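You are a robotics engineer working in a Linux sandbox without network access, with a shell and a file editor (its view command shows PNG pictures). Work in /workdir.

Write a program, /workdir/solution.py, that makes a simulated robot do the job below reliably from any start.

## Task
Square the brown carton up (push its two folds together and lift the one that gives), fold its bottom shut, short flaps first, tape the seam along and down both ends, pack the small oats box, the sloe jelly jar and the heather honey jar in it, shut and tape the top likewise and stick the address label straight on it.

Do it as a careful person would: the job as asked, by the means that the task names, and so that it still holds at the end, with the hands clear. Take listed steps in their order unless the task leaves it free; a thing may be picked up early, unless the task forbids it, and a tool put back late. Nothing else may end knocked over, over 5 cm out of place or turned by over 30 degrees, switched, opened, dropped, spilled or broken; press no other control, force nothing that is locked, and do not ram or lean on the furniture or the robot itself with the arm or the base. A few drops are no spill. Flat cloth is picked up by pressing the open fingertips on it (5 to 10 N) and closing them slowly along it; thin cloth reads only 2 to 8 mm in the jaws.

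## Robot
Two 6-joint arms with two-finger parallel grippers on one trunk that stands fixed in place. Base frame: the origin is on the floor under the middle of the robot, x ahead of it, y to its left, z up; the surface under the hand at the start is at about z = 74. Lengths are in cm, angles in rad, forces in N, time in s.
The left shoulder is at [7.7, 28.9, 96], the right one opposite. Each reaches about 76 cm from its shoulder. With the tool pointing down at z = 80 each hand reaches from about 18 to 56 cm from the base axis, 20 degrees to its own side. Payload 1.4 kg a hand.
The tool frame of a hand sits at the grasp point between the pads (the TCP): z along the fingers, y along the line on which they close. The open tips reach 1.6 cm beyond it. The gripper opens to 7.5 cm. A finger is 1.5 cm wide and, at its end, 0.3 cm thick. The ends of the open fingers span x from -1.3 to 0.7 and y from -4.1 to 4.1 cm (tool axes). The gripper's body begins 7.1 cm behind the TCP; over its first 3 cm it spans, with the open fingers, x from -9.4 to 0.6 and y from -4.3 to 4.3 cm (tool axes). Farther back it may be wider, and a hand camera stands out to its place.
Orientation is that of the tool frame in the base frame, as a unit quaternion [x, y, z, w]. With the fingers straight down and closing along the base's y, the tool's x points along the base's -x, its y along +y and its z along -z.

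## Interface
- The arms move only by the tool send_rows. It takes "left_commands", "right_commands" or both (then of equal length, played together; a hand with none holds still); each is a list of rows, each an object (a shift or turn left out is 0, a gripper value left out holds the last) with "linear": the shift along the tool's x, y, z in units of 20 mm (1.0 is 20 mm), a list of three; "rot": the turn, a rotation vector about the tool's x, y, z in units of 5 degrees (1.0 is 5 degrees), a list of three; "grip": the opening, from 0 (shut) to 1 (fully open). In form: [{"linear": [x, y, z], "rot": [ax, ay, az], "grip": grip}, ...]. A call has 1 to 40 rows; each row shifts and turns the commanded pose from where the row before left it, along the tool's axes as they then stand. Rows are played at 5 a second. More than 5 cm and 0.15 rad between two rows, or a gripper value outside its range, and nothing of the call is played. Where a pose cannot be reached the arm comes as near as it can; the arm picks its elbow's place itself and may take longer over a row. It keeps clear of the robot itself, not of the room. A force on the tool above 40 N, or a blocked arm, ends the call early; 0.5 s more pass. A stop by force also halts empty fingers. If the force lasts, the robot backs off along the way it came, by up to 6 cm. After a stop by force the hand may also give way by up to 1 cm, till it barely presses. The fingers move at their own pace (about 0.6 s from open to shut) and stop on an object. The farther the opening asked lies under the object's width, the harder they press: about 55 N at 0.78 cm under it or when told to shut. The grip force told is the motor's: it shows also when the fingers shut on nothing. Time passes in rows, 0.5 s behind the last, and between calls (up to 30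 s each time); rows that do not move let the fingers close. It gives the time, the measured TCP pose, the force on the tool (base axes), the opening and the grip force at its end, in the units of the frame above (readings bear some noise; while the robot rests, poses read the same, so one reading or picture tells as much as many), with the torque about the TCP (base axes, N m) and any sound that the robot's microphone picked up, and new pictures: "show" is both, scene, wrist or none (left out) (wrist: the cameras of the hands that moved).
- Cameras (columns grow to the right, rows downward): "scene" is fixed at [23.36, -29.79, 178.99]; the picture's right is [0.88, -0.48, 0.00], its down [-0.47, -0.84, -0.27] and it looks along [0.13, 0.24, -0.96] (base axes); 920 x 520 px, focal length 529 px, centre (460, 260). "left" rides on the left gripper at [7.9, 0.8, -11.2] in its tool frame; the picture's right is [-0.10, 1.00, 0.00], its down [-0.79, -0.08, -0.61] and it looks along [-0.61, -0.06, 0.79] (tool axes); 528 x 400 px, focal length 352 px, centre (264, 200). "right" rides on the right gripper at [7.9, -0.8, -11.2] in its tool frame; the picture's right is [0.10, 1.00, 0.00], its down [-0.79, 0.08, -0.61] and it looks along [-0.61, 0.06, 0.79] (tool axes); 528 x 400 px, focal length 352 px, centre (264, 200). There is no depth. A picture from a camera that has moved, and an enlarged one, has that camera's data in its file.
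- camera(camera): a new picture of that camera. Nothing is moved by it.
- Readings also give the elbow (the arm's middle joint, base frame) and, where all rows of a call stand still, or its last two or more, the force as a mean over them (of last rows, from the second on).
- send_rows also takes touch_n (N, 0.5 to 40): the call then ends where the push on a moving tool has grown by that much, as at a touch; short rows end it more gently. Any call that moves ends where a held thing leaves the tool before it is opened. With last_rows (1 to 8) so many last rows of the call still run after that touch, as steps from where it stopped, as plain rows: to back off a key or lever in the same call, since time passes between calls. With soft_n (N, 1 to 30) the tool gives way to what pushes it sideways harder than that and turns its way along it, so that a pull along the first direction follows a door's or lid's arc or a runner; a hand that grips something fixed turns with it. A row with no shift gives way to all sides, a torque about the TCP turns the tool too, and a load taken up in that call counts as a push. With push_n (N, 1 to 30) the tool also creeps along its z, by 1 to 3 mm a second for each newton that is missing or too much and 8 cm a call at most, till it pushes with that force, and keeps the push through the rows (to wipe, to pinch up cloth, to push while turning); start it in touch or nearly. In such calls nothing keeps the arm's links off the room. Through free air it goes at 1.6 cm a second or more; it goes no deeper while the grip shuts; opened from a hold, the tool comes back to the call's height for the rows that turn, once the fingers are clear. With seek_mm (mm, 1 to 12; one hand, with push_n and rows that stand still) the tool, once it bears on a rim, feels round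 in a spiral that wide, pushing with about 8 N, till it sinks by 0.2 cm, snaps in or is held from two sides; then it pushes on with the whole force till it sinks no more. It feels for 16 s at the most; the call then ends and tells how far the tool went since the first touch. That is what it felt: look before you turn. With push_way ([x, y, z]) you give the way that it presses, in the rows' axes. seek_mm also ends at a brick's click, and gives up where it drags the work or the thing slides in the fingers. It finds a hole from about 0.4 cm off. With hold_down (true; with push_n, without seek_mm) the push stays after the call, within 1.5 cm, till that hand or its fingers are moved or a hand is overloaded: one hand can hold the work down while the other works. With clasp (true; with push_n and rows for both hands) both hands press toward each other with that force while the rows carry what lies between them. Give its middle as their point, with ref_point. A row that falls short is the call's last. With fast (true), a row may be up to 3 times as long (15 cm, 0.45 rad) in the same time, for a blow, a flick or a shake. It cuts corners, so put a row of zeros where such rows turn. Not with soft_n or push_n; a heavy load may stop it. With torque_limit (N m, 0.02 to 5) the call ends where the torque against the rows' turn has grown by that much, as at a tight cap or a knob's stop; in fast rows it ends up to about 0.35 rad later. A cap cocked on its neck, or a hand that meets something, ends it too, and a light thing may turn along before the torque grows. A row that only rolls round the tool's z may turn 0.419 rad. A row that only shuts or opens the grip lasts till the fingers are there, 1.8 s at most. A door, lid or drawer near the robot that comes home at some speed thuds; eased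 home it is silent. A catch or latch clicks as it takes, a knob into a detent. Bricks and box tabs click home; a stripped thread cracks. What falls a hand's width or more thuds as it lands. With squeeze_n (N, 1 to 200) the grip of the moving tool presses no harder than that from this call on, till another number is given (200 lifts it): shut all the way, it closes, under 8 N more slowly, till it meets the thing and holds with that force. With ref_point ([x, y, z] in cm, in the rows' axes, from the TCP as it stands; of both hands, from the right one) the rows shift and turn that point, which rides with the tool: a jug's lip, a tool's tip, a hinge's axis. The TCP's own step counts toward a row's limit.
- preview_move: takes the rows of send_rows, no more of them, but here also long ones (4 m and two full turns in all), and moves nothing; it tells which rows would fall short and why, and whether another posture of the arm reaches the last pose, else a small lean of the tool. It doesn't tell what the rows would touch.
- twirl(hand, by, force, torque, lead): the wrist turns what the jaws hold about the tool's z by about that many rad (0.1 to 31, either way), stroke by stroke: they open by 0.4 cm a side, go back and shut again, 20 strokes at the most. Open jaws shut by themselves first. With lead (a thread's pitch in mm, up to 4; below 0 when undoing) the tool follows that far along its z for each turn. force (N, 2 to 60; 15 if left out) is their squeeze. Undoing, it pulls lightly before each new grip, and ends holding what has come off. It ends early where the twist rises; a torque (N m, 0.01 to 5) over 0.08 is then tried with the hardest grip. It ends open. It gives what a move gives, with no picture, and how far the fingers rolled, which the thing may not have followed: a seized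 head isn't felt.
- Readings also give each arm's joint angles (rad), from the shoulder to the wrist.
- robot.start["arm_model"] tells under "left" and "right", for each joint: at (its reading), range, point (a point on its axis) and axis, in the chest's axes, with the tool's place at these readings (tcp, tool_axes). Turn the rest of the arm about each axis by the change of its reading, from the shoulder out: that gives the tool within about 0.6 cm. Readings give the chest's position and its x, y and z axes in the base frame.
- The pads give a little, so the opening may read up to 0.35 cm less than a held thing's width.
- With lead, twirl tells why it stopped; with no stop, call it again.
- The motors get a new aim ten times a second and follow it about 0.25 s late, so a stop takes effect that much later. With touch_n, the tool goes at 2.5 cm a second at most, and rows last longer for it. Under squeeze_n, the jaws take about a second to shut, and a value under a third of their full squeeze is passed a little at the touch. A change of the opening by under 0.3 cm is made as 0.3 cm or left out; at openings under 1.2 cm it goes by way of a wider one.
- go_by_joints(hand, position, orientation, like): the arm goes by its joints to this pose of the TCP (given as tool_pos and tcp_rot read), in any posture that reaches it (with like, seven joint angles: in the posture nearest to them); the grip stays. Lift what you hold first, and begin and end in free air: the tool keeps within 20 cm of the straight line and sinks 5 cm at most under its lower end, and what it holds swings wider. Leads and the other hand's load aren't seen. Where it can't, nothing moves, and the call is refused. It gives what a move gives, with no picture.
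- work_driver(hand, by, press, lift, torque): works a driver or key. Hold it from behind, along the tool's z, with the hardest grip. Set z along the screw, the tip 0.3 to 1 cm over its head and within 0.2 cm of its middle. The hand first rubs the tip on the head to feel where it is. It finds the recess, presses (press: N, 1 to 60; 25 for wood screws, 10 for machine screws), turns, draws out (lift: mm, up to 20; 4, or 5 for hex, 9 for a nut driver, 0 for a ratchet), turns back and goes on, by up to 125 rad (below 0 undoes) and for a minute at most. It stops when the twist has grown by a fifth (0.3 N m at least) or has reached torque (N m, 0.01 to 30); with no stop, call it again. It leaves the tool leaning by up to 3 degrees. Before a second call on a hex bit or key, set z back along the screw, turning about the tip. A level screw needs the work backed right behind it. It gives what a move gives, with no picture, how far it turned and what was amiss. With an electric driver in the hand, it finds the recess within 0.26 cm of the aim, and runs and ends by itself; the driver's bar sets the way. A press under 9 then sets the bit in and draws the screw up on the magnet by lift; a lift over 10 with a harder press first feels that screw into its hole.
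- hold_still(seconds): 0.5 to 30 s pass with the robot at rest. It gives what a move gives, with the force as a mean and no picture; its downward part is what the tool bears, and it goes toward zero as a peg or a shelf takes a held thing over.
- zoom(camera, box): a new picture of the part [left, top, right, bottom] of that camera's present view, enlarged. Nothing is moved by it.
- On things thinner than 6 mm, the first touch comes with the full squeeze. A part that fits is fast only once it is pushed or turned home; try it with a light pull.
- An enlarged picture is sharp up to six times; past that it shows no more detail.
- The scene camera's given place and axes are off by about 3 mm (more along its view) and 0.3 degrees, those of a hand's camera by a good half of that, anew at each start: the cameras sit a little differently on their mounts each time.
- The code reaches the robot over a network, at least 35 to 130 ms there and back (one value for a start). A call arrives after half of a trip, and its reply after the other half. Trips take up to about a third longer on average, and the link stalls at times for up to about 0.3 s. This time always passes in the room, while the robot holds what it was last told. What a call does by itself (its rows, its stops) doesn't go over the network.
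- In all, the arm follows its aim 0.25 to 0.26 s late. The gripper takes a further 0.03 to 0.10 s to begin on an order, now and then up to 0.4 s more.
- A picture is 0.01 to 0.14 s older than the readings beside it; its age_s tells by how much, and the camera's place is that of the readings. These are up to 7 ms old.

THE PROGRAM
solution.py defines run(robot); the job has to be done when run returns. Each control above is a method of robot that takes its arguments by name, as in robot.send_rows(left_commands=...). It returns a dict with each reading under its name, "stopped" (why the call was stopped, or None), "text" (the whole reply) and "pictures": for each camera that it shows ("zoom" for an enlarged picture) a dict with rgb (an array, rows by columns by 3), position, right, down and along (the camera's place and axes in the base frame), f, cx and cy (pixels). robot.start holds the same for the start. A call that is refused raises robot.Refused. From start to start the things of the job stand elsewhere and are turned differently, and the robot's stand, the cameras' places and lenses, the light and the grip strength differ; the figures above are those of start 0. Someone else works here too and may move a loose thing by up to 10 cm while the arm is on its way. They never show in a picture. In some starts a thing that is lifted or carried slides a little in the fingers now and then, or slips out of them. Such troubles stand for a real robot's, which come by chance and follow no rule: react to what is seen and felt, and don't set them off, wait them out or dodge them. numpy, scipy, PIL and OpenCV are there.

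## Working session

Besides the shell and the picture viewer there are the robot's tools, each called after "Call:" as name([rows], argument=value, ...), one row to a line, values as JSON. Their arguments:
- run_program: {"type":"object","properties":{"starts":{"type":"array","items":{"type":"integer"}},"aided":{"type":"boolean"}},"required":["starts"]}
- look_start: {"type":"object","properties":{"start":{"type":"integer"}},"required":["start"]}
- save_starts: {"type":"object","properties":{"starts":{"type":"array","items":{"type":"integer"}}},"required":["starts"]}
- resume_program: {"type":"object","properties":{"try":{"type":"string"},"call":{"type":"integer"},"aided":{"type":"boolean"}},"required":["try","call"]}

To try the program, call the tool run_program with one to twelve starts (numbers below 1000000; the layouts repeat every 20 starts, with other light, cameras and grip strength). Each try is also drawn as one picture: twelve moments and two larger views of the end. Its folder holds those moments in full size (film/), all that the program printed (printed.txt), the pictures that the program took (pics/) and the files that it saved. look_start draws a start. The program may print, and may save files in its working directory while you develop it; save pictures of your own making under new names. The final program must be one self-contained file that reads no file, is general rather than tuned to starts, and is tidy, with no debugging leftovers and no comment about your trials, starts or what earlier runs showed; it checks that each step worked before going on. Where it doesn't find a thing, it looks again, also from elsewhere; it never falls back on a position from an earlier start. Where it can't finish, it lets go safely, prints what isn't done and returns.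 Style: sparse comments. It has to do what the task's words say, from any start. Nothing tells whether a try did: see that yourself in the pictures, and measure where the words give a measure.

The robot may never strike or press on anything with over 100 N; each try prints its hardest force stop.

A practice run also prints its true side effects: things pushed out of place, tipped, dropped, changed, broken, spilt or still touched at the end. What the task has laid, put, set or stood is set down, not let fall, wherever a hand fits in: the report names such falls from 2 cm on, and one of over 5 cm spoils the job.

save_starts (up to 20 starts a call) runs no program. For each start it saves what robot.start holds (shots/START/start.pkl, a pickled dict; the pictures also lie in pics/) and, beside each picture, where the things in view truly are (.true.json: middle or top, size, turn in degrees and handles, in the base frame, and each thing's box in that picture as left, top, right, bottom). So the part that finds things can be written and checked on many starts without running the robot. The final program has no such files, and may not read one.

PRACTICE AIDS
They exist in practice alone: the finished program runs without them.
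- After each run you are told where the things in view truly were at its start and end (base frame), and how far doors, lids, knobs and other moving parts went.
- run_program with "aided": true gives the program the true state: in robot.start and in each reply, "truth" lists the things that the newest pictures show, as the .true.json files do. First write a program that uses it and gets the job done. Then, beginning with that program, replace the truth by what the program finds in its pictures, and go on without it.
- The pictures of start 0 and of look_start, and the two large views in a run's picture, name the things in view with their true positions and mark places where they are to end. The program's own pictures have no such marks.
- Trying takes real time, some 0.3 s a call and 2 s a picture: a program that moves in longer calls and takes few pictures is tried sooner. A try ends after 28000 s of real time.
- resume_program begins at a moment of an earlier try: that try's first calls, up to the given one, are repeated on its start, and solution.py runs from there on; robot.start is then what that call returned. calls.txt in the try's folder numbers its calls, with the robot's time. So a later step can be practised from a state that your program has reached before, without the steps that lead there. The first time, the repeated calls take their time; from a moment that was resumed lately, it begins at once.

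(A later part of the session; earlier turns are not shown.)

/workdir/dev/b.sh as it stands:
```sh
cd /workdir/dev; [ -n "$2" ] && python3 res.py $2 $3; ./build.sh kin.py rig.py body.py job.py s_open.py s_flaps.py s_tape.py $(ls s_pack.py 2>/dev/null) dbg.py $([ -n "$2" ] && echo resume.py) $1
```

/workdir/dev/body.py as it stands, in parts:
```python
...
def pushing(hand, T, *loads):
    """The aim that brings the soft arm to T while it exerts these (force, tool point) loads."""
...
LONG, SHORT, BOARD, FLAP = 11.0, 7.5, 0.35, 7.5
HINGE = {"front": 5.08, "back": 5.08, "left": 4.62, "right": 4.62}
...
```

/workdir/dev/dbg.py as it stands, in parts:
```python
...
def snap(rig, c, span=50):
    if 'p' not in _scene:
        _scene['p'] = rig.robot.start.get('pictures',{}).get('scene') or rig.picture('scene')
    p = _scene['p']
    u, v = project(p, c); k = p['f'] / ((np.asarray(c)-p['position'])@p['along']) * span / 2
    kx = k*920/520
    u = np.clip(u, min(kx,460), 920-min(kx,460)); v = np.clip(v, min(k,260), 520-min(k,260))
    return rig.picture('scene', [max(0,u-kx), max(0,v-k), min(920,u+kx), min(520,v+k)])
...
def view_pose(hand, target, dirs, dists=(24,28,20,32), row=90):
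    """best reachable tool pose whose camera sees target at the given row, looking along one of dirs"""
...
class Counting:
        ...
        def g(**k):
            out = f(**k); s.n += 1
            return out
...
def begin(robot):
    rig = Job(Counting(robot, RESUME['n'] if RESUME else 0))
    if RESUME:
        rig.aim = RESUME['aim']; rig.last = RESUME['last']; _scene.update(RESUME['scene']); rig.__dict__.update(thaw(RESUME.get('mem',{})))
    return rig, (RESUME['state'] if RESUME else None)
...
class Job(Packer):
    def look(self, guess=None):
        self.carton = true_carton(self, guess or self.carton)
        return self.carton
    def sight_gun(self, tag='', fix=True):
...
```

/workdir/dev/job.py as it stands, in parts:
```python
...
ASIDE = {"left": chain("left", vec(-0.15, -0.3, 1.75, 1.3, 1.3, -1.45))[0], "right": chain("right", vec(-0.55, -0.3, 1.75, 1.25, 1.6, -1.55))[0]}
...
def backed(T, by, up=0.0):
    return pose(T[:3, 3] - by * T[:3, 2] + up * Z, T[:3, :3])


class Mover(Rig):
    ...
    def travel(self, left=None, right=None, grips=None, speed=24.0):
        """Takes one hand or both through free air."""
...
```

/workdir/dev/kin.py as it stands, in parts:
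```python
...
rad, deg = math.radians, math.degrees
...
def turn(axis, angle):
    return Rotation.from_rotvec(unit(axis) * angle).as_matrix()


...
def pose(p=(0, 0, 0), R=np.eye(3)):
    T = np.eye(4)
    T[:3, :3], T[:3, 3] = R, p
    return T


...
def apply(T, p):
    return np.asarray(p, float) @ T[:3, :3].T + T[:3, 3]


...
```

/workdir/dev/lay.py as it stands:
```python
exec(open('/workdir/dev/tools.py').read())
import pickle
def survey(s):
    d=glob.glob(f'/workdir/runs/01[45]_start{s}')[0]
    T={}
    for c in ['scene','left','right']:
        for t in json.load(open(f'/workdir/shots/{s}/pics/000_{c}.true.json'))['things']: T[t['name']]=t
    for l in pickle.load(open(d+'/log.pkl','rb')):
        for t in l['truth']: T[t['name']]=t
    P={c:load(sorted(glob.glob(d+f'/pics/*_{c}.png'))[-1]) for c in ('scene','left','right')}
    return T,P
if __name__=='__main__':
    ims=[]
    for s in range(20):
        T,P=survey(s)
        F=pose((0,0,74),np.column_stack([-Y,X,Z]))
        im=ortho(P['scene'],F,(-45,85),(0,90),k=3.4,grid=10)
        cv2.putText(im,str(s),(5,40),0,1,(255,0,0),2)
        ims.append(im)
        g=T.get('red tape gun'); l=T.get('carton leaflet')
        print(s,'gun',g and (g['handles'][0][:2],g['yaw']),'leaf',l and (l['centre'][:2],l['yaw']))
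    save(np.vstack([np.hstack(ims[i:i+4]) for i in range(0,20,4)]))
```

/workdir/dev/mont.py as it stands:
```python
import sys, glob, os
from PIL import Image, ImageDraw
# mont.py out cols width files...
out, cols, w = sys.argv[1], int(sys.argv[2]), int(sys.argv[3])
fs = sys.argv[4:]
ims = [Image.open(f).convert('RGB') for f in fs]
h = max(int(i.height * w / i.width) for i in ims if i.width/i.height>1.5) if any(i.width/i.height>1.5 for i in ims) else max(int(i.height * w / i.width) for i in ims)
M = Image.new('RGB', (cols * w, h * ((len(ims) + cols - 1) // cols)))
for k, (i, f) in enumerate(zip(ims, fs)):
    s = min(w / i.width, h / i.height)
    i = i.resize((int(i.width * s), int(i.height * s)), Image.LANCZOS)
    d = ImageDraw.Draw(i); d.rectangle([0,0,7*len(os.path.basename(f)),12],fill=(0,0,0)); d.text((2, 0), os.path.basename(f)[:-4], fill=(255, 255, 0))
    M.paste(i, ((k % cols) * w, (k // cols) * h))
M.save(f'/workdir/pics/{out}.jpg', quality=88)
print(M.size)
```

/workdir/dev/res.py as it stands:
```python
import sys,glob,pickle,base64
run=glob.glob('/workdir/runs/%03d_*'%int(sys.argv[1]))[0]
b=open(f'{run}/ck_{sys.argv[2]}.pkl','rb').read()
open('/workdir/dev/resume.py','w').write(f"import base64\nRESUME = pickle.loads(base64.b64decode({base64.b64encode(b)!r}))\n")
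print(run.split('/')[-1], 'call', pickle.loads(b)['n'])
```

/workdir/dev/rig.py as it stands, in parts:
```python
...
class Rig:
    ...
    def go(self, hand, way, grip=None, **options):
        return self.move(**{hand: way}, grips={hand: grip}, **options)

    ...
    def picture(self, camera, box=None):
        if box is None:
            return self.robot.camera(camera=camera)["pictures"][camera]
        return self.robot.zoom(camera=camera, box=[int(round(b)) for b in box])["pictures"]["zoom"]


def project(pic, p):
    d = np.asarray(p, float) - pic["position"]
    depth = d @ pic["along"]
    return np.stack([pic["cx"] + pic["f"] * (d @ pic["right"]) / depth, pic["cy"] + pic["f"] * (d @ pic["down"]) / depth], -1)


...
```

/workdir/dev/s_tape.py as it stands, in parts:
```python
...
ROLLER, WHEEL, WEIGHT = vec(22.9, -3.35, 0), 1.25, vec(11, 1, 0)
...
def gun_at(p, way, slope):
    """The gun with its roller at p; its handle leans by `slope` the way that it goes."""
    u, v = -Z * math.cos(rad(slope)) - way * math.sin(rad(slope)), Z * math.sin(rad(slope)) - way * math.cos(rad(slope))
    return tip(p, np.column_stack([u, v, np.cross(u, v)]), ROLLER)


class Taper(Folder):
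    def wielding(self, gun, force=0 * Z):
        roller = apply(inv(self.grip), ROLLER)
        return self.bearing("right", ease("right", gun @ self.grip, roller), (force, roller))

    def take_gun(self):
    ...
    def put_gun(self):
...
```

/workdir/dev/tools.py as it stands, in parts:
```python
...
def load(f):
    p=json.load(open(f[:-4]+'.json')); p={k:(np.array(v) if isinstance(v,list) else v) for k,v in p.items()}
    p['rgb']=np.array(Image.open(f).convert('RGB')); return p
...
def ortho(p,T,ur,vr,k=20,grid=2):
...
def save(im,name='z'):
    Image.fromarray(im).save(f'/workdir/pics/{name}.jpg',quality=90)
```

Call:
resume_program(try="079_start27", call=300, aided=true)

```text
start 27: the program ran to its end; ended at 688 s after 75 calls; force stops 0; side effects: none; picture: runs/080_start27/film.png
truly, at the start (base frame, cm): brown carton middle [38.3, -16.7, 74.2], turned -110.0 degrees; small oats box middle [46.3, 27.3, 75.8], turned 80.0 degrees; brown carton inside top [34.1, -15.2, 81.8], turned -110.0 degrees; sloe jelly jar middle [28.2, 15.1, 77.1], turned -118.0 degrees; heather honey jar middle [23.0, 27.1, 77.1], turned 69.0 degrees; address label middle [45.1, 9.6, 81.5], turned -124.0 degrees; brown carton left bottom flap middle [31.5, -10.5, 74.8], turned to 0.0 degrees (shut 90.0, open 0.0); brown carton front bottom flap middle [29.9, -13.7, 74.2], turned to 0.0 degrees (shut 90.0, open 0.0); brown carton left wall middle [39.5, -13.4, 74.8], turned to 2.0 degrees (shut 90.0, open 0.0); brown carton back bottom flap middle [24.8, -27.8, 75.1], turned to 0.0 degrees (shut 90.0, open 0.0); brown carton left top flap middle [47.5, -16.3, 74.8], turned to 0.0 degrees (shut 90.0, open 0.0); brown carton back wall middle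 [33.2, -30.8, 75.1], turned to 178.0 degrees (shut 90.0, open 0.0); brown carton front top flap middle [46.6, -19.7, 74.2], turned to 0.0 degrees (shut 90.0, open 0.0); label feeder middle [47.3, 8.1, 77.7], turned -124.0 degrees; brown carton back top flap middle [41.6, -33.8, 75.1], turned to 0.0 degrees (shut 90.0, open 0.0)
truly, at the end (base frame, cm): brown carton middle [24.9, -12.0, 79.2], turned 95.0 degrees; address label middle [45.1, 9.6, 81.5], turned -124.0 degrees; red tape gun middle [44.3, -54.7, 76.9], turned 24.0 degrees; brown carton left wall middle [33.6, -22.2, 79.2], turned to 87.9 degrees (shut 90.0, open 0.0); brown carton left top flap middle [33.1, -18.4, 83.9], turned to 90.0 degrees (shut 90.0, open 0.0); label feeder middle [47.3, 8.1, 77.7], turned -124.0 degrees; brown carton right wall middle [31.5, 0.1, 79.2], turned to 87.9 degrees (shut 90.0, open 0.0); brown carton right top flap middle [32.0, -3.7, 83.8], turned to 91.9 degrees (shut 90.0, open 0.0)
truly, parts that move: brown carton left bottom flap turns from 90 (shut) to 0 (open) degrees: 0 at the start, 0 to 90 on the way, 89.9 at the end; brown carton front bottom flap turns from 90 (shut) to 0 (open) degrees: 0 at the start, 0 to 90.3 on the way, 90.2 at the end; brown carton left wall turns from 90 (shut) to 0 (open) degrees: 2 at the start, 2 to 87.9 on the way, 87.9 at the end; brown carton back bottom flap turns from 90 (shut) to 0 (open) degrees: 0 at the start, 0 to 90.3 on the way, 90.2 at the end; brown carton left top flap turns from 90 (shut) to 0 (open) degrees: 0 at the start, -28 to 111.8 on the way, 90 at the end; brown carton back wall turns from 90 (shut) to 0 (open) degrees: 178 at the start, 92.1 to 178 on the way, 92.1 at the end; brown carton front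 top flap turns from 90 (shut) to 0 (open) degrees: 0 at the start, -21.9 to 90.3 on the way, 90.3 at the end; brown carton back top flap turns from 90 (shut) to 0 (open) degrees: 0 at the start, -27.1 to 90.4 on the way, 90.3 at the end
yaw103 [-0.04 -0.01  1.  ] th88.0 rB=92 fT=90 kT=48 lT=90 rT=92
63 [-0.09  1.69  1.56]   o[ 33.6 -10.1  79.2] yaw101  th87.8 rB=91 fT=90 kT=68 lT=90 rT=92
73 [-0.14  1.63  1.23]   o[ 33.6 -10.1  79.2] yaw101  th87.9 rB=91 fT=90 kT=79 lT=90 rT=92
83 [-0.06  1.09  0.87]   o[ 33.6 -10.1  79.2] yaw101  th87.9 rB=91 fT=90 kT=90 lT=90 rT=92
91 [-0.1   0.7   0.24]   o[ 33.6 -10.1  79.2] yaw101  th87.9 rB=91 fT=90 kT=90 lT=90 rT=92
   o[ 33.6 -10.1  79.2] yaw101  th87.9 rB=91 fT=90 kT=90 lT=90 rT=92
-- ck long call 331
   hold 1.807182755102564 [-0.15  0.76 -0.64]
   o[ 33.6 -10.1  79.2] yaw101  th87.9 rB=91 fT=90 kT=90 lT=90 rT=92
   o[ 33.6 -10.1  79.2] yaw101  th87.9 rB=91 fT=90 kT=90 lT=90 rT=92
-- ck held call 337
   start o [ 33.6 -10.2] -79 roller [18.8  2.1  0.7] nominal-true [-0.4 -1.4 -0.4] psi -7 w [-0.04 -0.99 -0.12]
   near o [ 33.6 -10.2] -79 roller [14.4  0.2 -0.5] nominal-true [-0.3 -1.3 -0.1] psi -8 w [ 0.06 -1.   -0.02]
   ~ 646.9 ['heard: rip, snap, rip']
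   up o [ 33.6 -10.2] -79 roller [12.7  0.7  5. ] nominal-true [-0.6 -1.6 -0.1] psi -7 w [-0.02 -1.   -0.02]
   ~ 652.6 ['heard: rip, rip, rip']
   top o [ 33.6 -10.2] -79 roller [2.3 0.1 7.1] nominal-true [ 0.8 -1.2 -0.3] psi 2 w [ 0.03 -1.   -0.02]
   ~ 660.8 ['heard: rip, rip']
   end o [ 33.6 -10.2] -79 roller [-6.9  0.3  7. ] nominal-true [ 1.2 -1.  -0.1] psi 4 w [-0.   -1.   -0.02]
   ~ 663.7 ['heard: rip, rip']
   cut o [ 33.6 -10.2] -79 roller [-6.5  0.5  7. ] nominal-true [ 1.1 -1.3 -0.6] psi -19 w [ 0.   -1.   -0.02]
   cut o [ 33.6 -10.2] -79 roller [-6.2  0.6  6.9] nominal-true [ 0.9 -1.2 -0.5] psi -34 w [ 0.02 -1.   -0.03]
   cut o [ 33.6 -10.2] -79 roller [-6.2  0.8  7.4] nominal-true [ 0.9 -0.9 -0.5] psi -42 w [ 0.04 -1.   -0.07]
   cut o [ 33.6 -10.2] -79 roller [-6.1  1.   9.3] nominal-true [ 0.9  0.5 -0.7] psi -51 w [ 0.08 -0.99 -0.12]
   cut o [ 33.6 -10.2] -79 roller [-5.6  0.8 10.5] nominal-true [ 0.7  2.9 -0.8] psi -57 w [ 0.1  -0.99 -0.12]
   off o [ 32.5 -11. ] -85 roller [-7.2  1.2 12.5] nominal-true [ 0.6  2.4 -0.9] psi -38 w [ 0.11 -0.99 -0.05]
-- ck cut call 367
   ~ 680.4 ['heard: snap']
   o[ 32.5 -11.   79.2] yaw95  th87.9 lT=90 rT=92
      {'name': 'address label', 'centre': [45.1, 9.6, 81.5], 'size': [7.6, 11.4, 0.0], 'yaw': -124.0, 'tilt': 0, 'foot_top_z': [81.4, 81.6]}
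      {'name': 'red tape gun', 'centre': [44.3, -54.7, 76.9], 'size': [30.7, 12.5, 5.8], 'yaw': 24.0, 'tilt': 0, 'foot_top_z': [74.0, 79.8], 'handles': [[36.4, -60.0, 76.9]]}
-- ck put call 374
```

```bash
cd /workdir/runs; head -22 $(ls -d 0* | tail -1)/printed.txt | cut -c1-170
```

```text
0.28500000000000003 [-0.37 -0.   -0.93] [ 0.93  0.   -0.37] ['j3:11.9', 'b-1:14.0', 'self:14.9', 'self:7.4', 'self:10.3', 'stand:15.3', 'table:16.4', 'table:15.7']
   back 2.0
1.1333333333333333 [ -4.74 -12.74  10.4 ] [ 0.54  0.   -0.84] [ 0.54  0.35 -0.76] ['other:4.0', 'other:2.4', 'other:2.5', 'other:3.1', 'other:3.6', 'other:3.6']
   front 2.0
[590.0] astride | r [ 42.6 -14.3  85.6] e[2.5 1.2 2.1] r6.8 F[4 1 7] w4.00 // stops so far: 1
   o[ 34.2 -10.   79.3] yaw104  th88.0 kB=90 lB=90 rB=92 fT=-7 kT=-7 lT=91 rT=92
22 [0.85 0.72 0.42]   o[ 34.3 -10.   79.2] yaw104  th88.0 lB=90 rB=92 fT=17 kT=-5 lT=91 rT=92
42 [0.99 0.22 0.74]   o[34.3 -9.9 79.2] yaw103  th88.0 lB=90 rB=92 fT=35 lT=89 rT=92
58 [0.8  0.26 0.26]   o[34.3 -9.9 79.2] yaw103  th88.0 lB=90 rB=92 fT=43 lT=89 rT=92
75 [0.87 0.08 0.49]   o[34.3 -9.9 79.2] yaw103  th88.0 rB=92 fT=68 lT=89 rT=92
91 [1.05 0.5  1.02]   o[34.3 -9.9 79.2] yaw104  th87.9 rB=92 fT=90 lT=90 rT=92
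30 [0.24 0.15 0.51]   o[34.2 -9.9 79.3] yaw104  th87.9 rB=92 fT=90 kT=30 lT=90 rT=92
52 [0.33 0.11 0.56]   o[ 34.1 -10.   79.5] yaw103 [-0.04 -0.01  1.  ] th88.0 rB=92 fT=90 kT=48 lT=90 rT=92
63 [-0.09  1.69  1.56]   o[ 33.6 -10.1  79.2] yaw101  th87.8 rB=91 fT=90 kT=68 lT=90 rT=92
73 [-0.14  1.63  1.23]   o[ 33.6 -10.1  79.2] yaw101  th87.9 rB=91 fT=90 kT=79 lT=90 rT=92
83 [-0.06  1.09  0.87]   o[ 33.6 -10.1  79.2] yaw101  th87.9 rB=91 fT=90 kT=90 lT=90 rT=92
91 [-0.1   0.7   0.24]   o[ 33.6 -10.1  79.2] yaw101  th87.9 rB=91 fT=90 kT=90 lT=90 rT=92
   o[ 33.6 -10.1  79.2] yaw101  th87.9 rB=91 fT=90 kT=90 lT=90 rT=92
-- ck long call 331
   hold 1.807182755102564 [-0.15  0.76 -0.64]
   o[ 33.6 -10.1  79.2] yaw101  th87.9 rB=91 fT=90 kT=90 lT=90 rT=92
   o[ 33.6 -10.1  79.2] yaw101  th87.9 rB=91 fT=90 kT=90 lT=90 rT=92
```

```bash
cd /workdir/dev; grep -n -i "snap" ../runs/068_start27/printed.txt | cut -c1-100; grep -B3 -A3 "snap" ../runs/068_start27/printed.txt | cut -c1-130 | head -30; python3 mont.py z 2 750 $(ls ../runs/080_start27/pics/*zoom.png | tail -1) ../runs/080_start27/film/11*.png
```

```text
67:   ~ 207.5 ['heard: snap']
98:   ~ 320.8 ['heard: snap']
   top o [ 37.6 -12.8] -79 roller [2.7 0.1 7.1] nominal-true [ 0.6 -1.8 -0.3] psi 3 w [ 0.02 -1.   -0.02]
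   ~ 204.8 ['heard: rip, rip, rip']
   end o [ 37.7 -12.7] -79 roller [-11.    0.2   7. ] nominal-true [ 1.5 -1.7 -0. ] psi 2 w [-0.01 -1.   -0.02]
   ~ 207.5 ['heard: snap']
   cut o [ 38.2 -15.8] -76 roller [-12.4  -0.9   5.4] nominal-true [ 1.2 -1.7 -0.1] psi -13 w [ 0.01 -1.    0.04]
   cut o [ 39.1 -18.4] -75 roller [-11.9  -1.1   6. ] nominal-true [ 0.8 -1.5 -0.1] psi -29 w [ 0.05 -1.    0.  ]
   cut o [ 39.6 -19.5] -74 roller [-10.    0.    6.8] nominal-true [ 0.6 -1.3  0.1] psi -40 w [-0.02 -1.   -0.02]
--
   top o [ 38. -13.] -74 roller [ 2.9 -0.1  7.1] nominal-true [ 0.3 -1.2 -0.5] psi 3 w [ 0.07 -1.   -0.  ]
   ~ 317.9 ['heard: rip, rip, rip']
   end o [ 38.2 -13.8] -73 roller [-12.3  -0.5   6.1] nominal-true [ 1.1 -0.8  0.1] psi 2 w [-0.02 -1.    0.02]
   ~ 320.8 ['heard: snap']
   cut o [ 39.9 -16.9] -69 roller [-12.5  -1.    5.4] nominal-true [ 0.8 -1.2 -0.2] psi -13 w [-0.03 -1.    0.03]
   cut o [ 41.  -18.9] -67 roller [-11.9  -1.3   5.9] nominal-true [ 0.5 -0.8  0.1] psi -29 w [ 0.05 -1.   -0.  ]
   cut o [ 41.3 -19.4] -66 roller [-9.7  0.1  7. ] nominal-true [ 0.7 -0.7  0. ] psi -40 w [ 0.01 -1.   -0.03]
(1500, 468)
```

View /workdir/pics/z.jpg

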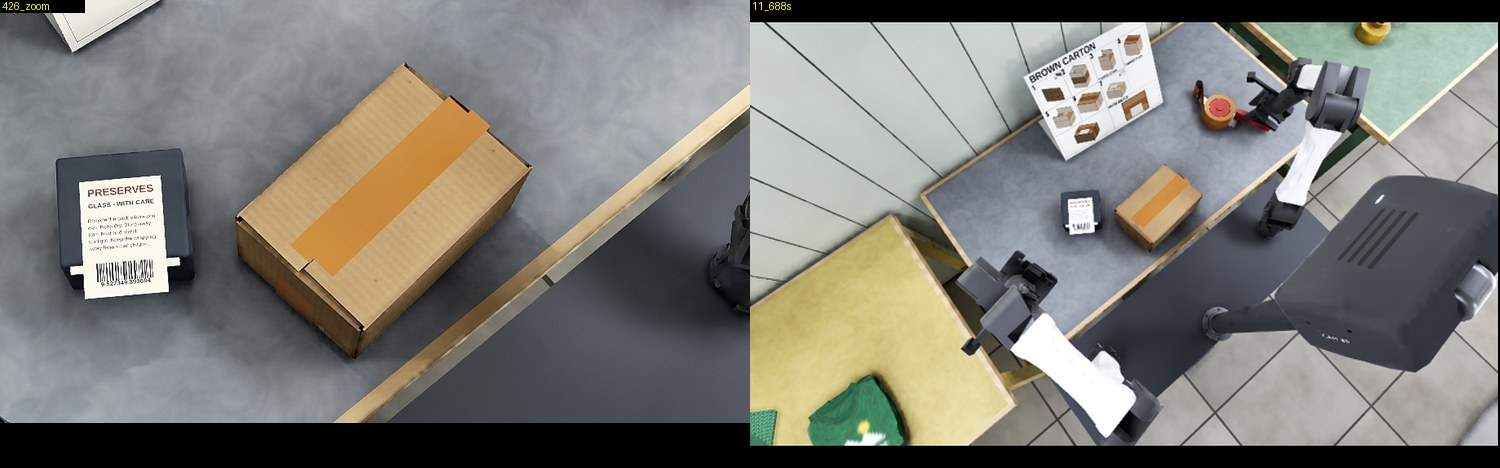

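```bash
cd /workdir/runs; for f in $(grep -l "heard" */printed.txt); do echo "== $f"; grep -B1 -A1 "heard.*snap" $f | cut -c1-190; done 2>/dev/null | head -70; cd ../dev; python3 - <<'E'
exec(open('/workdir/dev/lay.py').read().split("if __name__")[0])
T,P=survey(7); g=T['red tape gun']; G=pose(g['handles'][0],turn(Z,rad(g['yaw'])))
best=max((P['right'],P['scene']),key=lambda p:p['f']/np.linalg.norm(p['position']-G[:3,3])*(0<project(p,apply(G,(23,0,0)))[0]<p['rgb'].shape[1] and 0<project(p,apply(G,(23,0,0)))[1]<p['rgb'].shape[0]))
p=load(sorted(glob.glob('/workdir/runs/074_start27/pics/*scene.png'))[-1])
save(np.hstack([ortho(q,G@pose((0,0,2.4)),(6,30),(-8,10),k=30) for q in (best,)]))
E
```

```text
== 059_start7/printed.txt
== 060_start7/printed.txt
   o[ 43.  -11.1  86.6] yaw-44  th89.5 fB=91 kB=91 lB=99 rB=100
[272.1]  | l [ 32.8  33.7 106.1] e[ 0.4 -0.  -1. ] r0.5 F[1 0 2] w0.00 | r [ 37.2 -34.4 116.6] e[-0.1 -1.2 -1.2] r4.5 F[-1  2 -4] w2.18 // heard: snap
  o [ 43.  -11.1] -44   away roller [  9.7 -22.8  10.9] read-true [-1.3  0.8  1.4] psi 4 axis [-0.02 -1.    0.  ] F [-0.  0. -4.] []
== 061_start7/printed.txt
   ~ 189.0 ['heard: rip, snap, thud']
   ! stop at 189.0 stopped in row 22 (right hand): the held thing left the tool; the commanded pose is now the measured one 
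== 062_start7/printed.txt
== 068_start27/printed.txt
   end o [ 37.7 -12.7] -79 roller [-11.    0.2   7. ] nominal-true [ 1.5 -1.7 -0. ] psi 2 w [-0.01 -1.   -0.02]
   ~ 207.5 ['heard: snap']
   cut o [ 38.2 -15.8] -76 roller [-12.4  -0.9   5.4] nominal-true [ 1.2 -1.7 -0.1] psi -13 w [ 0.01 -1.    0.04]
--
   end o [ 38.2 -13.8] -73 roller [-12.3  -0.5   6.1] nominal-true [ 1.1 -0.8  0.1] psi 2 w [-0.02 -1.    0.02]
   ~ 320.8 ['heard: snap']
   cut o [ 39.9 -16.9] -69 roller [-12.5  -1.    5.4] nominal-true [ 0.8 -1.2 -0.2] psi -13 w [-0.03 -1.    0.03]
== 080_start27/printed.txt
   near o [ 33.6 -10.2] -79 roller [14.4  0.2 -0.5] nominal-true [-0.3 -1.3 -0.1] psi -8 w [ 0.06 -1.   -0.02]
   ~ 646.9 ['heard: rip, snap, rip']
   up o [ 33.6 -10.2] -79 roller [12.7  0.7  5. ] nominal-true [-0.6 -1.6 -0.1] psi -7 w [-0.02 -1.   -0.02]
--
-- ck cut call 367
   ~ 680.4 ['heard: snap']
   o[ 32.5 -11.   79.2] yaw95  th87.9 lT=90 rT=92
```

View /workdir/pics/z.jpg

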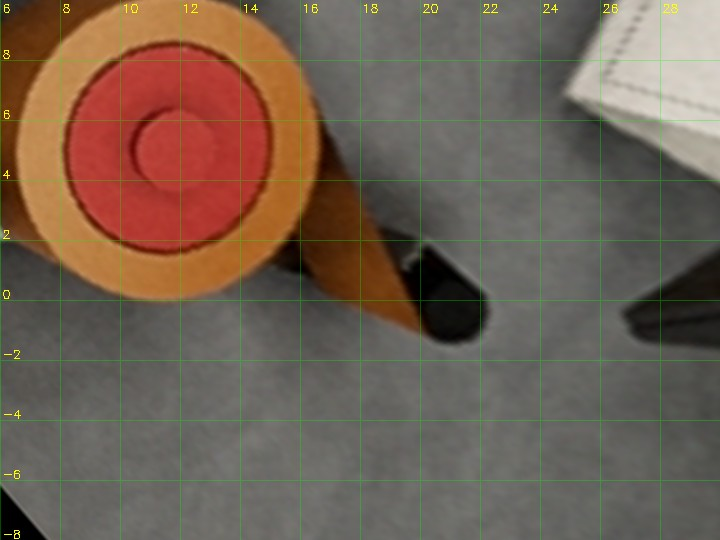

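```bash
cd /workdir/dev; cat > e28.py <<'E'
def run(robot):
    rig, st = begin(robot); c=rig.look()
    rig.travel(right=ASIDE['right']); snap(rig,apply(rig.gun,(17,0,0)),17)
    p=c.o+11.3*c.a+1*Z
    rig.travel(right=view_pose('right',p,[-c.a-0.9*Z,-c.a-1.3*Z],dists=(26,30,22))); rig.picture('right')
    p=apply(rig.gun,(21,-1,0))
    for d in ([-rig.gun[:3,1]-0.9*Z,-rig.gun[:3,1]-1.3*Z],[rig.gun[:3,1]-0.9*Z,rig.gun[:3,1]-1.3*Z]):
        rig.travel(right=view_pose('right',p,d,dists=(24,27))); q=rig.picture('right'); u,v=project(q,p); rig.picture('right',[max(0,u-130),max(0,v-90),u+130,max(0,v-90)+200])
E
./b.sh e28.py 80 put
```

```text
080_start27 call 374
built
```

Call:
resume_program(try="080_start27", call=374, aided=true)

```text
start 27: the program ran to its end; ended at 710 s after 11 calls; force stops 0; side effects: none; picture: runs/081_start27/film.png
truly, at the start (base frame, cm): brown carton middle [38.3, -16.7, 74.2], turned -110.0 degrees; small oats box middle [46.3, 27.3, 75.8], turned 80.0 degrees; brown carton inside top [34.1, -15.2, 81.8], turned -110.0 degrees; sloe jelly jar middle [28.2, 15.1, 77.1], turned -118.0 degrees; heather honey jar middle [23.0, 27.1, 77.1], turned 69.0 degrees; address label middle [45.1, 9.6, 81.5], turned -124.0 degrees; brown carton left bottom flap middle [31.5, -10.5, 74.8], turned to 0.0 degrees (shut 90.0, open 0.0); brown carton front bottom flap middle [29.9, -13.7, 74.2], turned to 0.0 degrees (shut 90.0, open 0.0); brown carton left wall middle [39.5, -13.4, 74.8], turned to 2.0 degrees (shut 90.0, open 0.0); brown carton back bottom flap middle [24.8, -27.8, 75.1], turned to 0.0 degrees (shut 90.0, open 0.0); brown carton left top flap middle [47.5, -16.3, 74.8], turned to 0.0 degrees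 (shut 90.0, open 0.0); brown carton back wall middle [33.2, -30.8, 75.1], turned to 178.0 degrees (shut 90.0, open 0.0); brown carton front top flap middle [46.6, -19.7, 74.2], turned to 0.0 degrees (shut 90.0, open 0.0); label feeder middle [47.3, 8.1, 77.7], turned -124.0 degrees; brown carton back top flap middle [41.6, -33.8, 75.1], turned to 0.0 degrees (shut 90.0, open 0.0)
truly, at the end (base frame, cm): brown carton middle [24.9, -12.0, 79.2], turned 95.0 degrees; small oats box middle [37.1, -12.7, 76.4], turned -78.0 degrees; sloe jelly jar middle [31.3, -17.4, 77.8], turned -144.0 degrees; heather honey jar middle [30.8, -11.1, 77.4], turned -54.0 degrees; address label middle [45.1, 9.6, 81.5], turned -124.0 degrees; red tape gun middle [44.3, -54.7, 76.9], turned 24.0 degrees; carton leaflet middle [75.1, -21.1, 87.3], turned -95.0 degrees; brown carton left wall middle [33.6, -22.2, 79.2], turned to 87.9 degrees (shut 90.0, open 0.0); label feeder middle [47.3, 8.1, 77.7], turned -124.0 degrees; brown carton left top flap middle [33.1, -18.4, 83.9], turned to 90.0 degrees (shut 90.0, open 0.0); brown carton right wall middle [31.5, 0.1, 79.2], turned to 87.9 degrees (shut 90.0, open 0.0); brown carton right top flap middle [32.0, -3.7, 83.8], turned to 91.9 degrees (shut 90.0, open 0.0)
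truly, parts that move: brown carton left bottom flap turns from 90 (shut) to 0 (open) degrees: 0 at the start, 0 to 89.9 on the way, 89.7 at the end; brown carton front bottom flap turns from 90 (shut) to 0 (open) degrees: 0 at the start, 0 to 90.2 on the way, 90 at the end; brown carton left wall turns from 90 (shut) to 0 (open) degrees: 2 at the start, 2 to 87.9 on the way, 87.9 at the end; brown carton back bottom flap turns from 90 (shut) to 0 (open) degrees: 0 at the start, 0 to 0 on the way, 0 at the end; brown carton left top flap turns from 90 (shut) to 0 (open) degrees: 0 at the start, 0 to 91 on the way, 90 at the end; brown carton back wall turns from 90 (shut) to 0 (open) degrees: 178 at the start, 92.1 to 178 on the way, 92.1 at the end; brown carton front top flap turns from 90 (shut) to 0 (open) degrees: 0 at the start, -7.1 to 90.3 on the way, 90.3 at the end; brown carton back top flap turns from 90 (shut) to 0 (open) degrees: 0 at the start, -10.2 to 90.4 on the way, 90.3 at the end
   o[ 32.5 -11.1  79.2] yaw95  th88.0 lB=90 lT=90 rT=92
  ! view pose poor -0.6992848223148769
```

```bash
cd /workdir/dev; python3 mont.py z 2 750 $(ls ../runs/081_start27/pics/*zoom.png | tail -3) $(ls ../runs/081_start27/pics/*right.png | tail -3 | head -1)
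```

```text
(1500, 846)
```

View /workdir/pics/z.jpg

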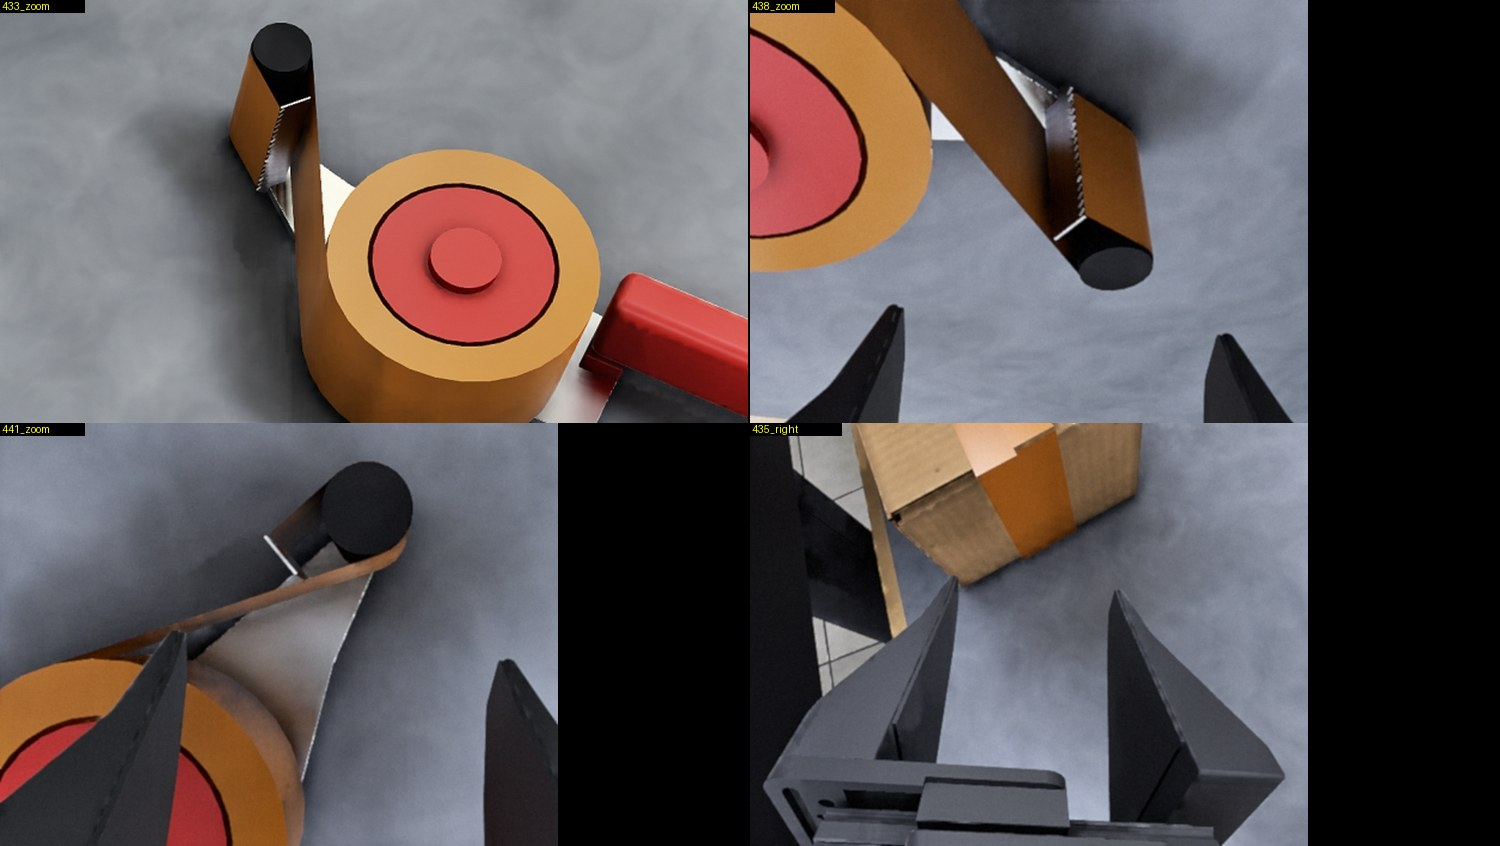

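```bash
cd /workdir/dev; cat > e28.py <<'E'
def run(robot):
    rig, st = begin(robot); c=rig.look(); top=HINGE['front']+BOARD+WHEEL
    rig.take_gun()
    c=rig.carton
    def side(tag):
        rig.sight_gun(tag); snap(rig,c.o+5*Z-6*c.a,26)
    def roll(*steps,b=0):
        rig.go("right", [rig.wielding(gun_at(c.o + a * c.a + u * c.u+b*c.b, -c.a, slope), fa * c.a + fu * c.u) for a, u, slope, fa, fu in steps], speed=4)
    rig.travel(right=gun_at(c.o+3*c.a+(top+4)*Z-4.5*c.b,-c.a,5)@rig.grip); rig.sight_gun('above')
    roll((3,top+1,5,0,0),(3,top,5,0,-6),(-3,top,5,0,-6),b=-4.5); side('rolled')
    for u in (0,3,6,9,12):
        roll((-3,top+u,5,0,0),b=-4.5); side('up')
    rig.travel(right=gun_at(c.o-2*c.a+(top+4)*Z+4.5*c.b,-c.a,5)@rig.grip); rig.sight_gun('above')
    roll((-2,top+1,5,0,0),(-2,top,5,0,-6),(-8,top,5,0,-6),b=4.5); side('rolled')
    roll((-10,top,5,0,-2),(-12,top+0.2,5,0,0),b=4.5); side('edge')
    roll((-15,top+0.2,5,0,0),b=4.5); side('beyond')
    for u in (-1.5,-3,-4.5):
        roll((-15,top+u,5,0,0),b=4.5); side('down')
    roll((-17,top+5,5,0,0),b=4.5); side('off')
    rig.put_gun(); snap(rig,c.o+5*Z-6*c.a,26)
E
./b.sh e28.py 80 put
```

```text
080_start27 call 374
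built
```

Call:
resume_program(try="080_start27", call=374, aided=true)

```text
start 27: the program ran to its end; ended at 746 s after 57 calls; force stops 0; side effects: none; picture: runs/082_start27/film.png
truly, at the start (base frame, cm): brown carton middle [38.3, -16.7, 74.2], turned -110.0 degrees; small oats box middle [46.3, 27.3, 75.8], turned 80.0 degrees; brown carton inside top [34.1, -15.2, 81.8], turned -110.0 degrees; sloe jelly jar middle [28.2, 15.1, 77.1], turned -118.0 degrees; heather honey jar middle [23.0, 27.1, 77.1], turned 69.0 degrees; address label middle [45.1, 9.6, 81.5], turned -124.0 degrees; brown carton left bottom flap middle [31.5, -10.5, 74.8], turned to 0.0 degrees (shut 90.0, open 0.0); brown carton front bottom flap middle [29.9, -13.7, 74.2], turned to 0.0 degrees (shut 90.0, open 0.0); brown carton left wall middle [39.5, -13.4, 74.8], turned to 2.0 degrees (shut 90.0, open 0.0); brown carton back bottom flap middle [24.8, -27.8, 75.1], turned to 0.0 degrees (shut 90.0, open 0.0); brown carton left top flap middle [47.5, -16.3, 74.8], turned to 0.0 degrees (shut 90.0, open 0.0); brown carton back wall middle [33.2, -30.8, 75.1], turned to 178.0 degrees (shut 90.0, open 0.0); brown carton front top flap middle [46.6, -19.7, 74.2], turned to 0.0 degrees (shut 90.0, open 0.0); label feeder middle [47.3, 8.1, 77.7], turned -124.0 degrees; brown carton back top flap middle [41.6, -33.8, 75.1], turned to 0.0 degrees (shut 90.0, open 0.0)
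truly, at the end (base frame, cm): brown carton middle [24.9, -12.0, 79.2], turned 95.0 degrees; address label middle [45.1, 9.6, 81.5], turned -124.0 degrees; red tape gun middle [44.8, -55.1, 76.9], turned 24.0 degrees; brown carton left wall middle [33.6, -22.2, 79.2], turned to 87.9 degrees (shut 90.0, open 0.0); brown carton left top flap middle [33.1, -18.4, 83.9], turned to 90.0 degrees (shut 90.0, open 0.0); label feeder middle [47.3, 8.1, 77.7], turned -124.0 degrees; brown carton right wall middle [31.5, 0.1, 79.2], turned to 87.9 degrees (shut 90.0, open 0.0); brown carton right top flap middle [32.0, -3.7, 83.8], turned to 91.9 degrees (shut 90.0, open 0.0)
truly, parts that move: brown carton left bottom flap turns from 90 (shut) to 0 (open) degrees: 0 at the start, 0 to 0 on the way, 0 at the end; brown carton front bottom flap turns from 90 (shut) to 0 (open) degrees: 0 at the start, 0 to 0 on the way, 0 at the end; brown carton left wall turns from 90 (shut) to 0 (open) degrees: 2 at the start, 2 to 87.9 on the way, 87.9 at the end; brown carton back bottom flap turns from 90 (shut) to 0 (open) degrees: 0 at the start, 0 to 0 on the way, 0 at the end; brown carton left top flap turns from 90 (shut) to 0 (open) degrees: 0 at the start, 0 to 90 on the way, 90 at the end; brown carton back wall turns from 90 (shut) to 0 (open) degrees: 178 at the start, 92.1 to 178 on the way, 92.1 at the end; brown carton front top flap turns from 90 (shut) to 0 (open) degrees: 0 at the start, 0 to 90.3 on the way, 90.3 at the end; brown carton back top flap turns from 90 (shut) to 0 (open) degrees: 0 at the start, 0 to 90.3 on the way, 90.3 at the end
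   o[ 32.5 -11.   79.1] yaw95  th87.9 lT=90 rT=92
   above o [ 32.5 -11. ] -85 roller [ 1.1 -3.7 11.8] nominal-true [ 1.5 -0.5 -0.9] psi 2 w [-0.03 -0.99 -0.11]
   rolled o [ 32.5 -11. ] -85 roller [-2.4 -3.4  7.2] nominal-true [ 1.6 -0.5 -0.4] psi 5 w [-0.02 -1.   -0.04]
   up o [ 32.5 -11. ] -85 roller [-2.9 -3.7  7.1] nominal-true [ 1.4 -0.4 -0.4] psi 5 w [ 0.03 -1.   -0.04]
   up o [ 32.5 -11. ] -85 roller [-3.2 -4.1  9.6] nominal-true [ 1.5 -0.3 -0.3] psi 5 w [ 0.02 -1.   -0.02]
   up o [ 32.5 -11. ] -85 roller [-3.3 -4.  12.9] nominal-true [ 1.5 -0.5 -0.4] psi 5 w [-0.03 -1.   -0.02]
   up o [ 32.5 -11. ] -85 roller [-3.6 -4.3 15.9] nominal-true [ 1.7 -0.1 -0.4] psi 4 w [ 0.06 -1.   -0.02]
   up o [ 32.5 -11. ] -85 roller [-3.3 -4.1 18.8] nominal-true [ 1.6 -0.2 -0.4] psi 4 w [ 0.01 -1.   -0.02]
   above o [ 32.5 -11. ] -85 roller [-2.1  5.2 12. ] nominal-true [ 1.2 -0.4 -0.5] psi 4 w [ 0.03 -1.   -0.03]
   rolled o [ 32.5 -11. ] -85 roller [-7.3  5.1  7.1] nominal-true [ 1.2 -0.5 -0.4] psi 5 w [-0.03 -1.   -0.02]
   edge o [ 32.5 -11. ] -85 roller [-12.2   4.8   6.9] nominal-true [ 1.3 -0.5 -0.2] psi 5 w [ 0.01 -1.   -0.02]
   beyond o [ 32.5 -11. ] -85 roller [-15.4   4.7   7.4] nominal-true [ 1.3 -0.4 -0.2] psi 4 w [ 0.01 -1.   -0.02]
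   down o [ 32.5 -11. ] -85 roller [-15.7   4.8   6.4] nominal-true [ 1.6 -0.3 -0.2] psi 4 w [ 0.02 -1.   -0.02]
   down o [ 32.5 -11. ] -85 roller [-15.4   4.7   4.7] nominal-true [ 1.4 -0.2 -0.1] psi 4 w [ 0.06 -1.   -0.02]
   down o [ 32.5 -11. ] -85 roller [-15.3   5.1   3.3] nominal-true [ 1.2 -0.4 -0.1] psi 4 w [-0.03 -1.   -0.02]
   off o [ 32.5 -11. ] -85 roller [-17.6   5.   12.3] nominal-true [ 1.6 -0.3 -0.2] psi 4 w [-0.01 -1.   -0.03]
```

```bash
cd /workdir/dev; head -14 ../runs/082_start27/printed.txt | cut -c1-120; python3 mont.py z 3 500 $(ls ../runs/082_start27/pics/*zoom.png | tail -14 | sed -n '1p;3p;5p;6p;8p;9p;11p;12p;14p')
```

```text
   o[ 32.5 -11.   79.1] yaw95  th87.9 lT=90 rT=92
   above o [ 32.5 -11. ] -85 roller [ 1.1 -3.7 11.8] nominal-true [ 1.5 -0.5 -0.9] psi 2 w [-0.03 -0.99 -0.11]
   rolled o [ 32.5 -11. ] -85 roller [-2.4 -3.4  7.2] nominal-true [ 1.6 -0.5 -0.4] psi 5 w [-0.02 -1.   -0.04]
   up o [ 32.5 -11. ] -85 roller [-2.9 -3.7  7.1] nominal-true [ 1.4 -0.4 -0.4] psi 5 w [ 0.03 -1.   -0.04]
   up o [ 32.5 -11. ] -85 roller [-3.2 -4.1  9.6] nominal-true [ 1.5 -0.3 -0.3] psi 5 w [ 0.02 -1.   -0.02]
   up o [ 32.5 -11. ] -85 roller [-3.3 -4.  12.9] nominal-true [ 1.5 -0.5 -0.4] psi 5 w [-0.03 -1.   -0.02]
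   up o [ 32.5 -11. ] -85 roller [-3.6 -4.3 15.9] nominal-true [ 1.7 -0.1 -0.4] psi 4 w [ 0.06 -1.   -0.02]
   up o [ 32.5 -11. ] -85 roller [-3.3 -4.1 18.8] nominal-true [ 1.6 -0.2 -0.4] psi 4 w [ 0.01 -1.   -0.02]
   above o [ 32.5 -11. ] -85 roller [-2.1  5.2 12. ] nominal-true [ 1.2 -0.4 -0.5] psi 4 w [ 0.03 -1.   -0.03]
   rolled o [ 32.5 -11. ] -85 roller [-7.3  5.1  7.1] nominal-true [ 1.2 -0.5 -0.4] psi 5 w [-0.03 -1.   -0.02]
   edge o [ 32.5 -11. ] -85 roller [-12.2   4.8   6.9] nominal-true [ 1.3 -0.5 -0.2] psi 5 w [ 0.01 -1.   -0.02]
   beyond o [ 32.5 -11. ] -85 roller [-15.4   4.7   7.4] nominal-true [ 1.3 -0.4 -0.2] psi 4 w [ 0.01 -1.   -0.02]
   down o [ 32.5 -11. ] -85 roller [-15.7   4.8   6.4] nominal-true [ 1.6 -0.3 -0.2] psi 4 w [ 0.02 -1.   -0.02]
   down o [ 32.5 -11. ] -85 roller [-15.4   4.7   4.7] nominal-true [ 1.4 -0.2 -0.1] psi 4 w [ 0.06 -1.   -0.02]
(1500, 846)
```

View /workdir/pics/z.jpg

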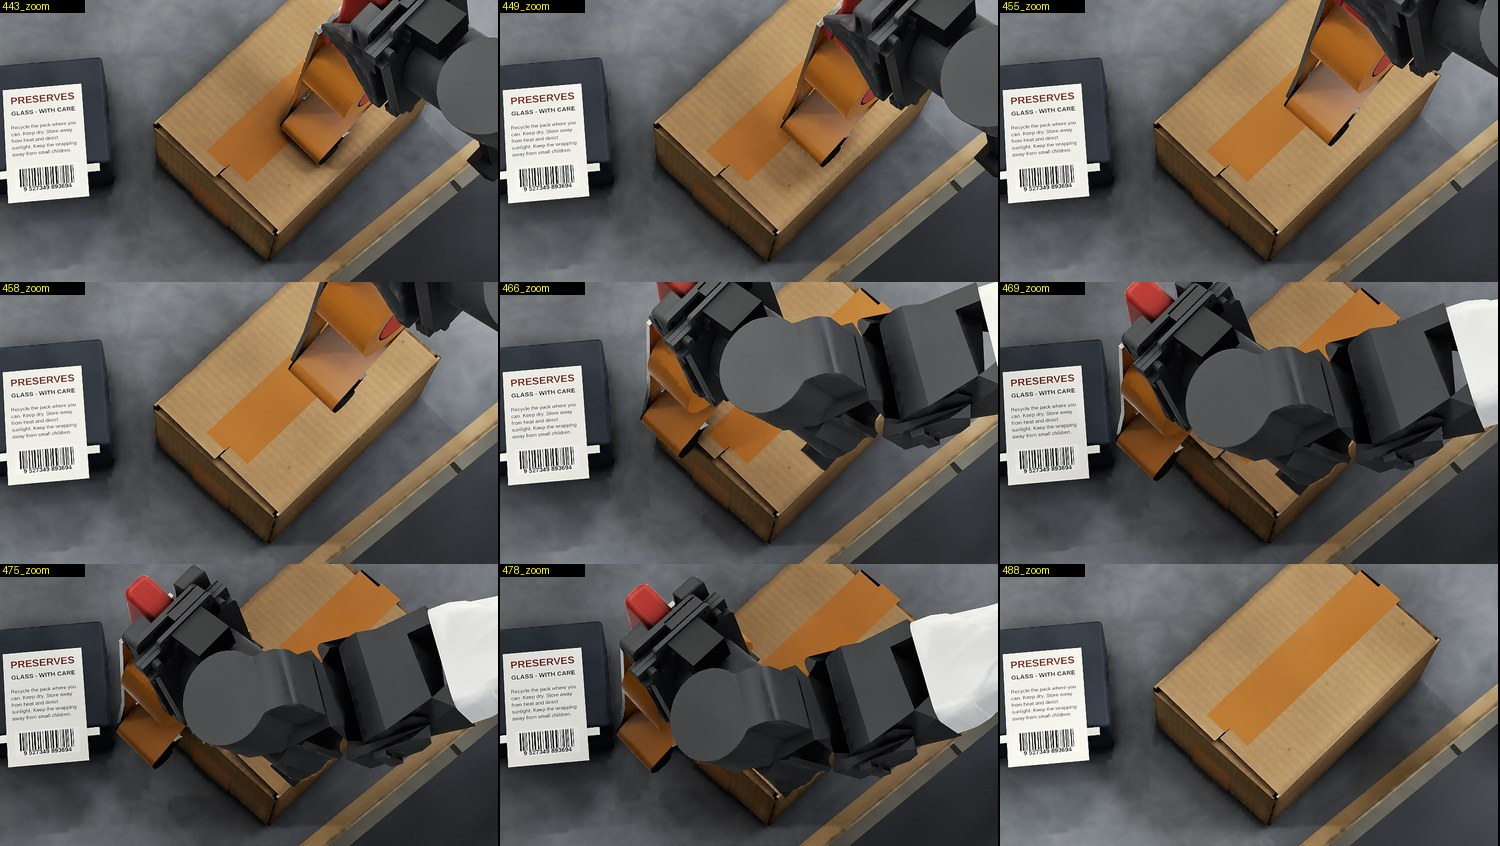

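```bash
cd /workdir/dev; cat > e28.py <<'E'
def run(robot):
    rig, st = begin(robot); c=rig.look(); top=HINGE['front']+BOARD+WHEEL
    rig.take_gun()
    c=rig.carton
    def side(tag):
        rig.sight_gun(tag); snap(rig,c.o+5*Z-8*c.a,26)
    roll=rig.roll
    rig.travel(right=gun_at(c.o+9*c.a+(top+4)*Z,-c.a,5)@rig.grip); rig.sight_gun('above')
    roll((9,top+1,5,0,0),(9,top,5,0,-6),(3,top,5,0,-6)); rig.sight_gun('rolled')
    rig.go("left", [pushing("left", rig.held, -5 * Z), backed(rig.held, 0, 3)], speed=8)
    rig.travel(left=ASIDE["left"]); side('free')
    roll((-8,top,5,0,-6)); side('rolled')
    roll((-10,top,5,0,-3),(-12,top+0.2,5,0,0)); side('edge')
    for a in (-14,-16,-18):
        roll((a,top+0.2,5,0,0)); side('beyond')
    for u in (-1.5,-3,-4.5):
        roll((-18,top+u,5,0,0)); side('down')
    roll((-19,top+5,5,0,0)); side('off')
    rig.put_gun(); snap(rig,c.o+5*Z-8*c.a,26)
E
./b.sh e28.py 80 held
```

```text
080_start27 call 337
built
```

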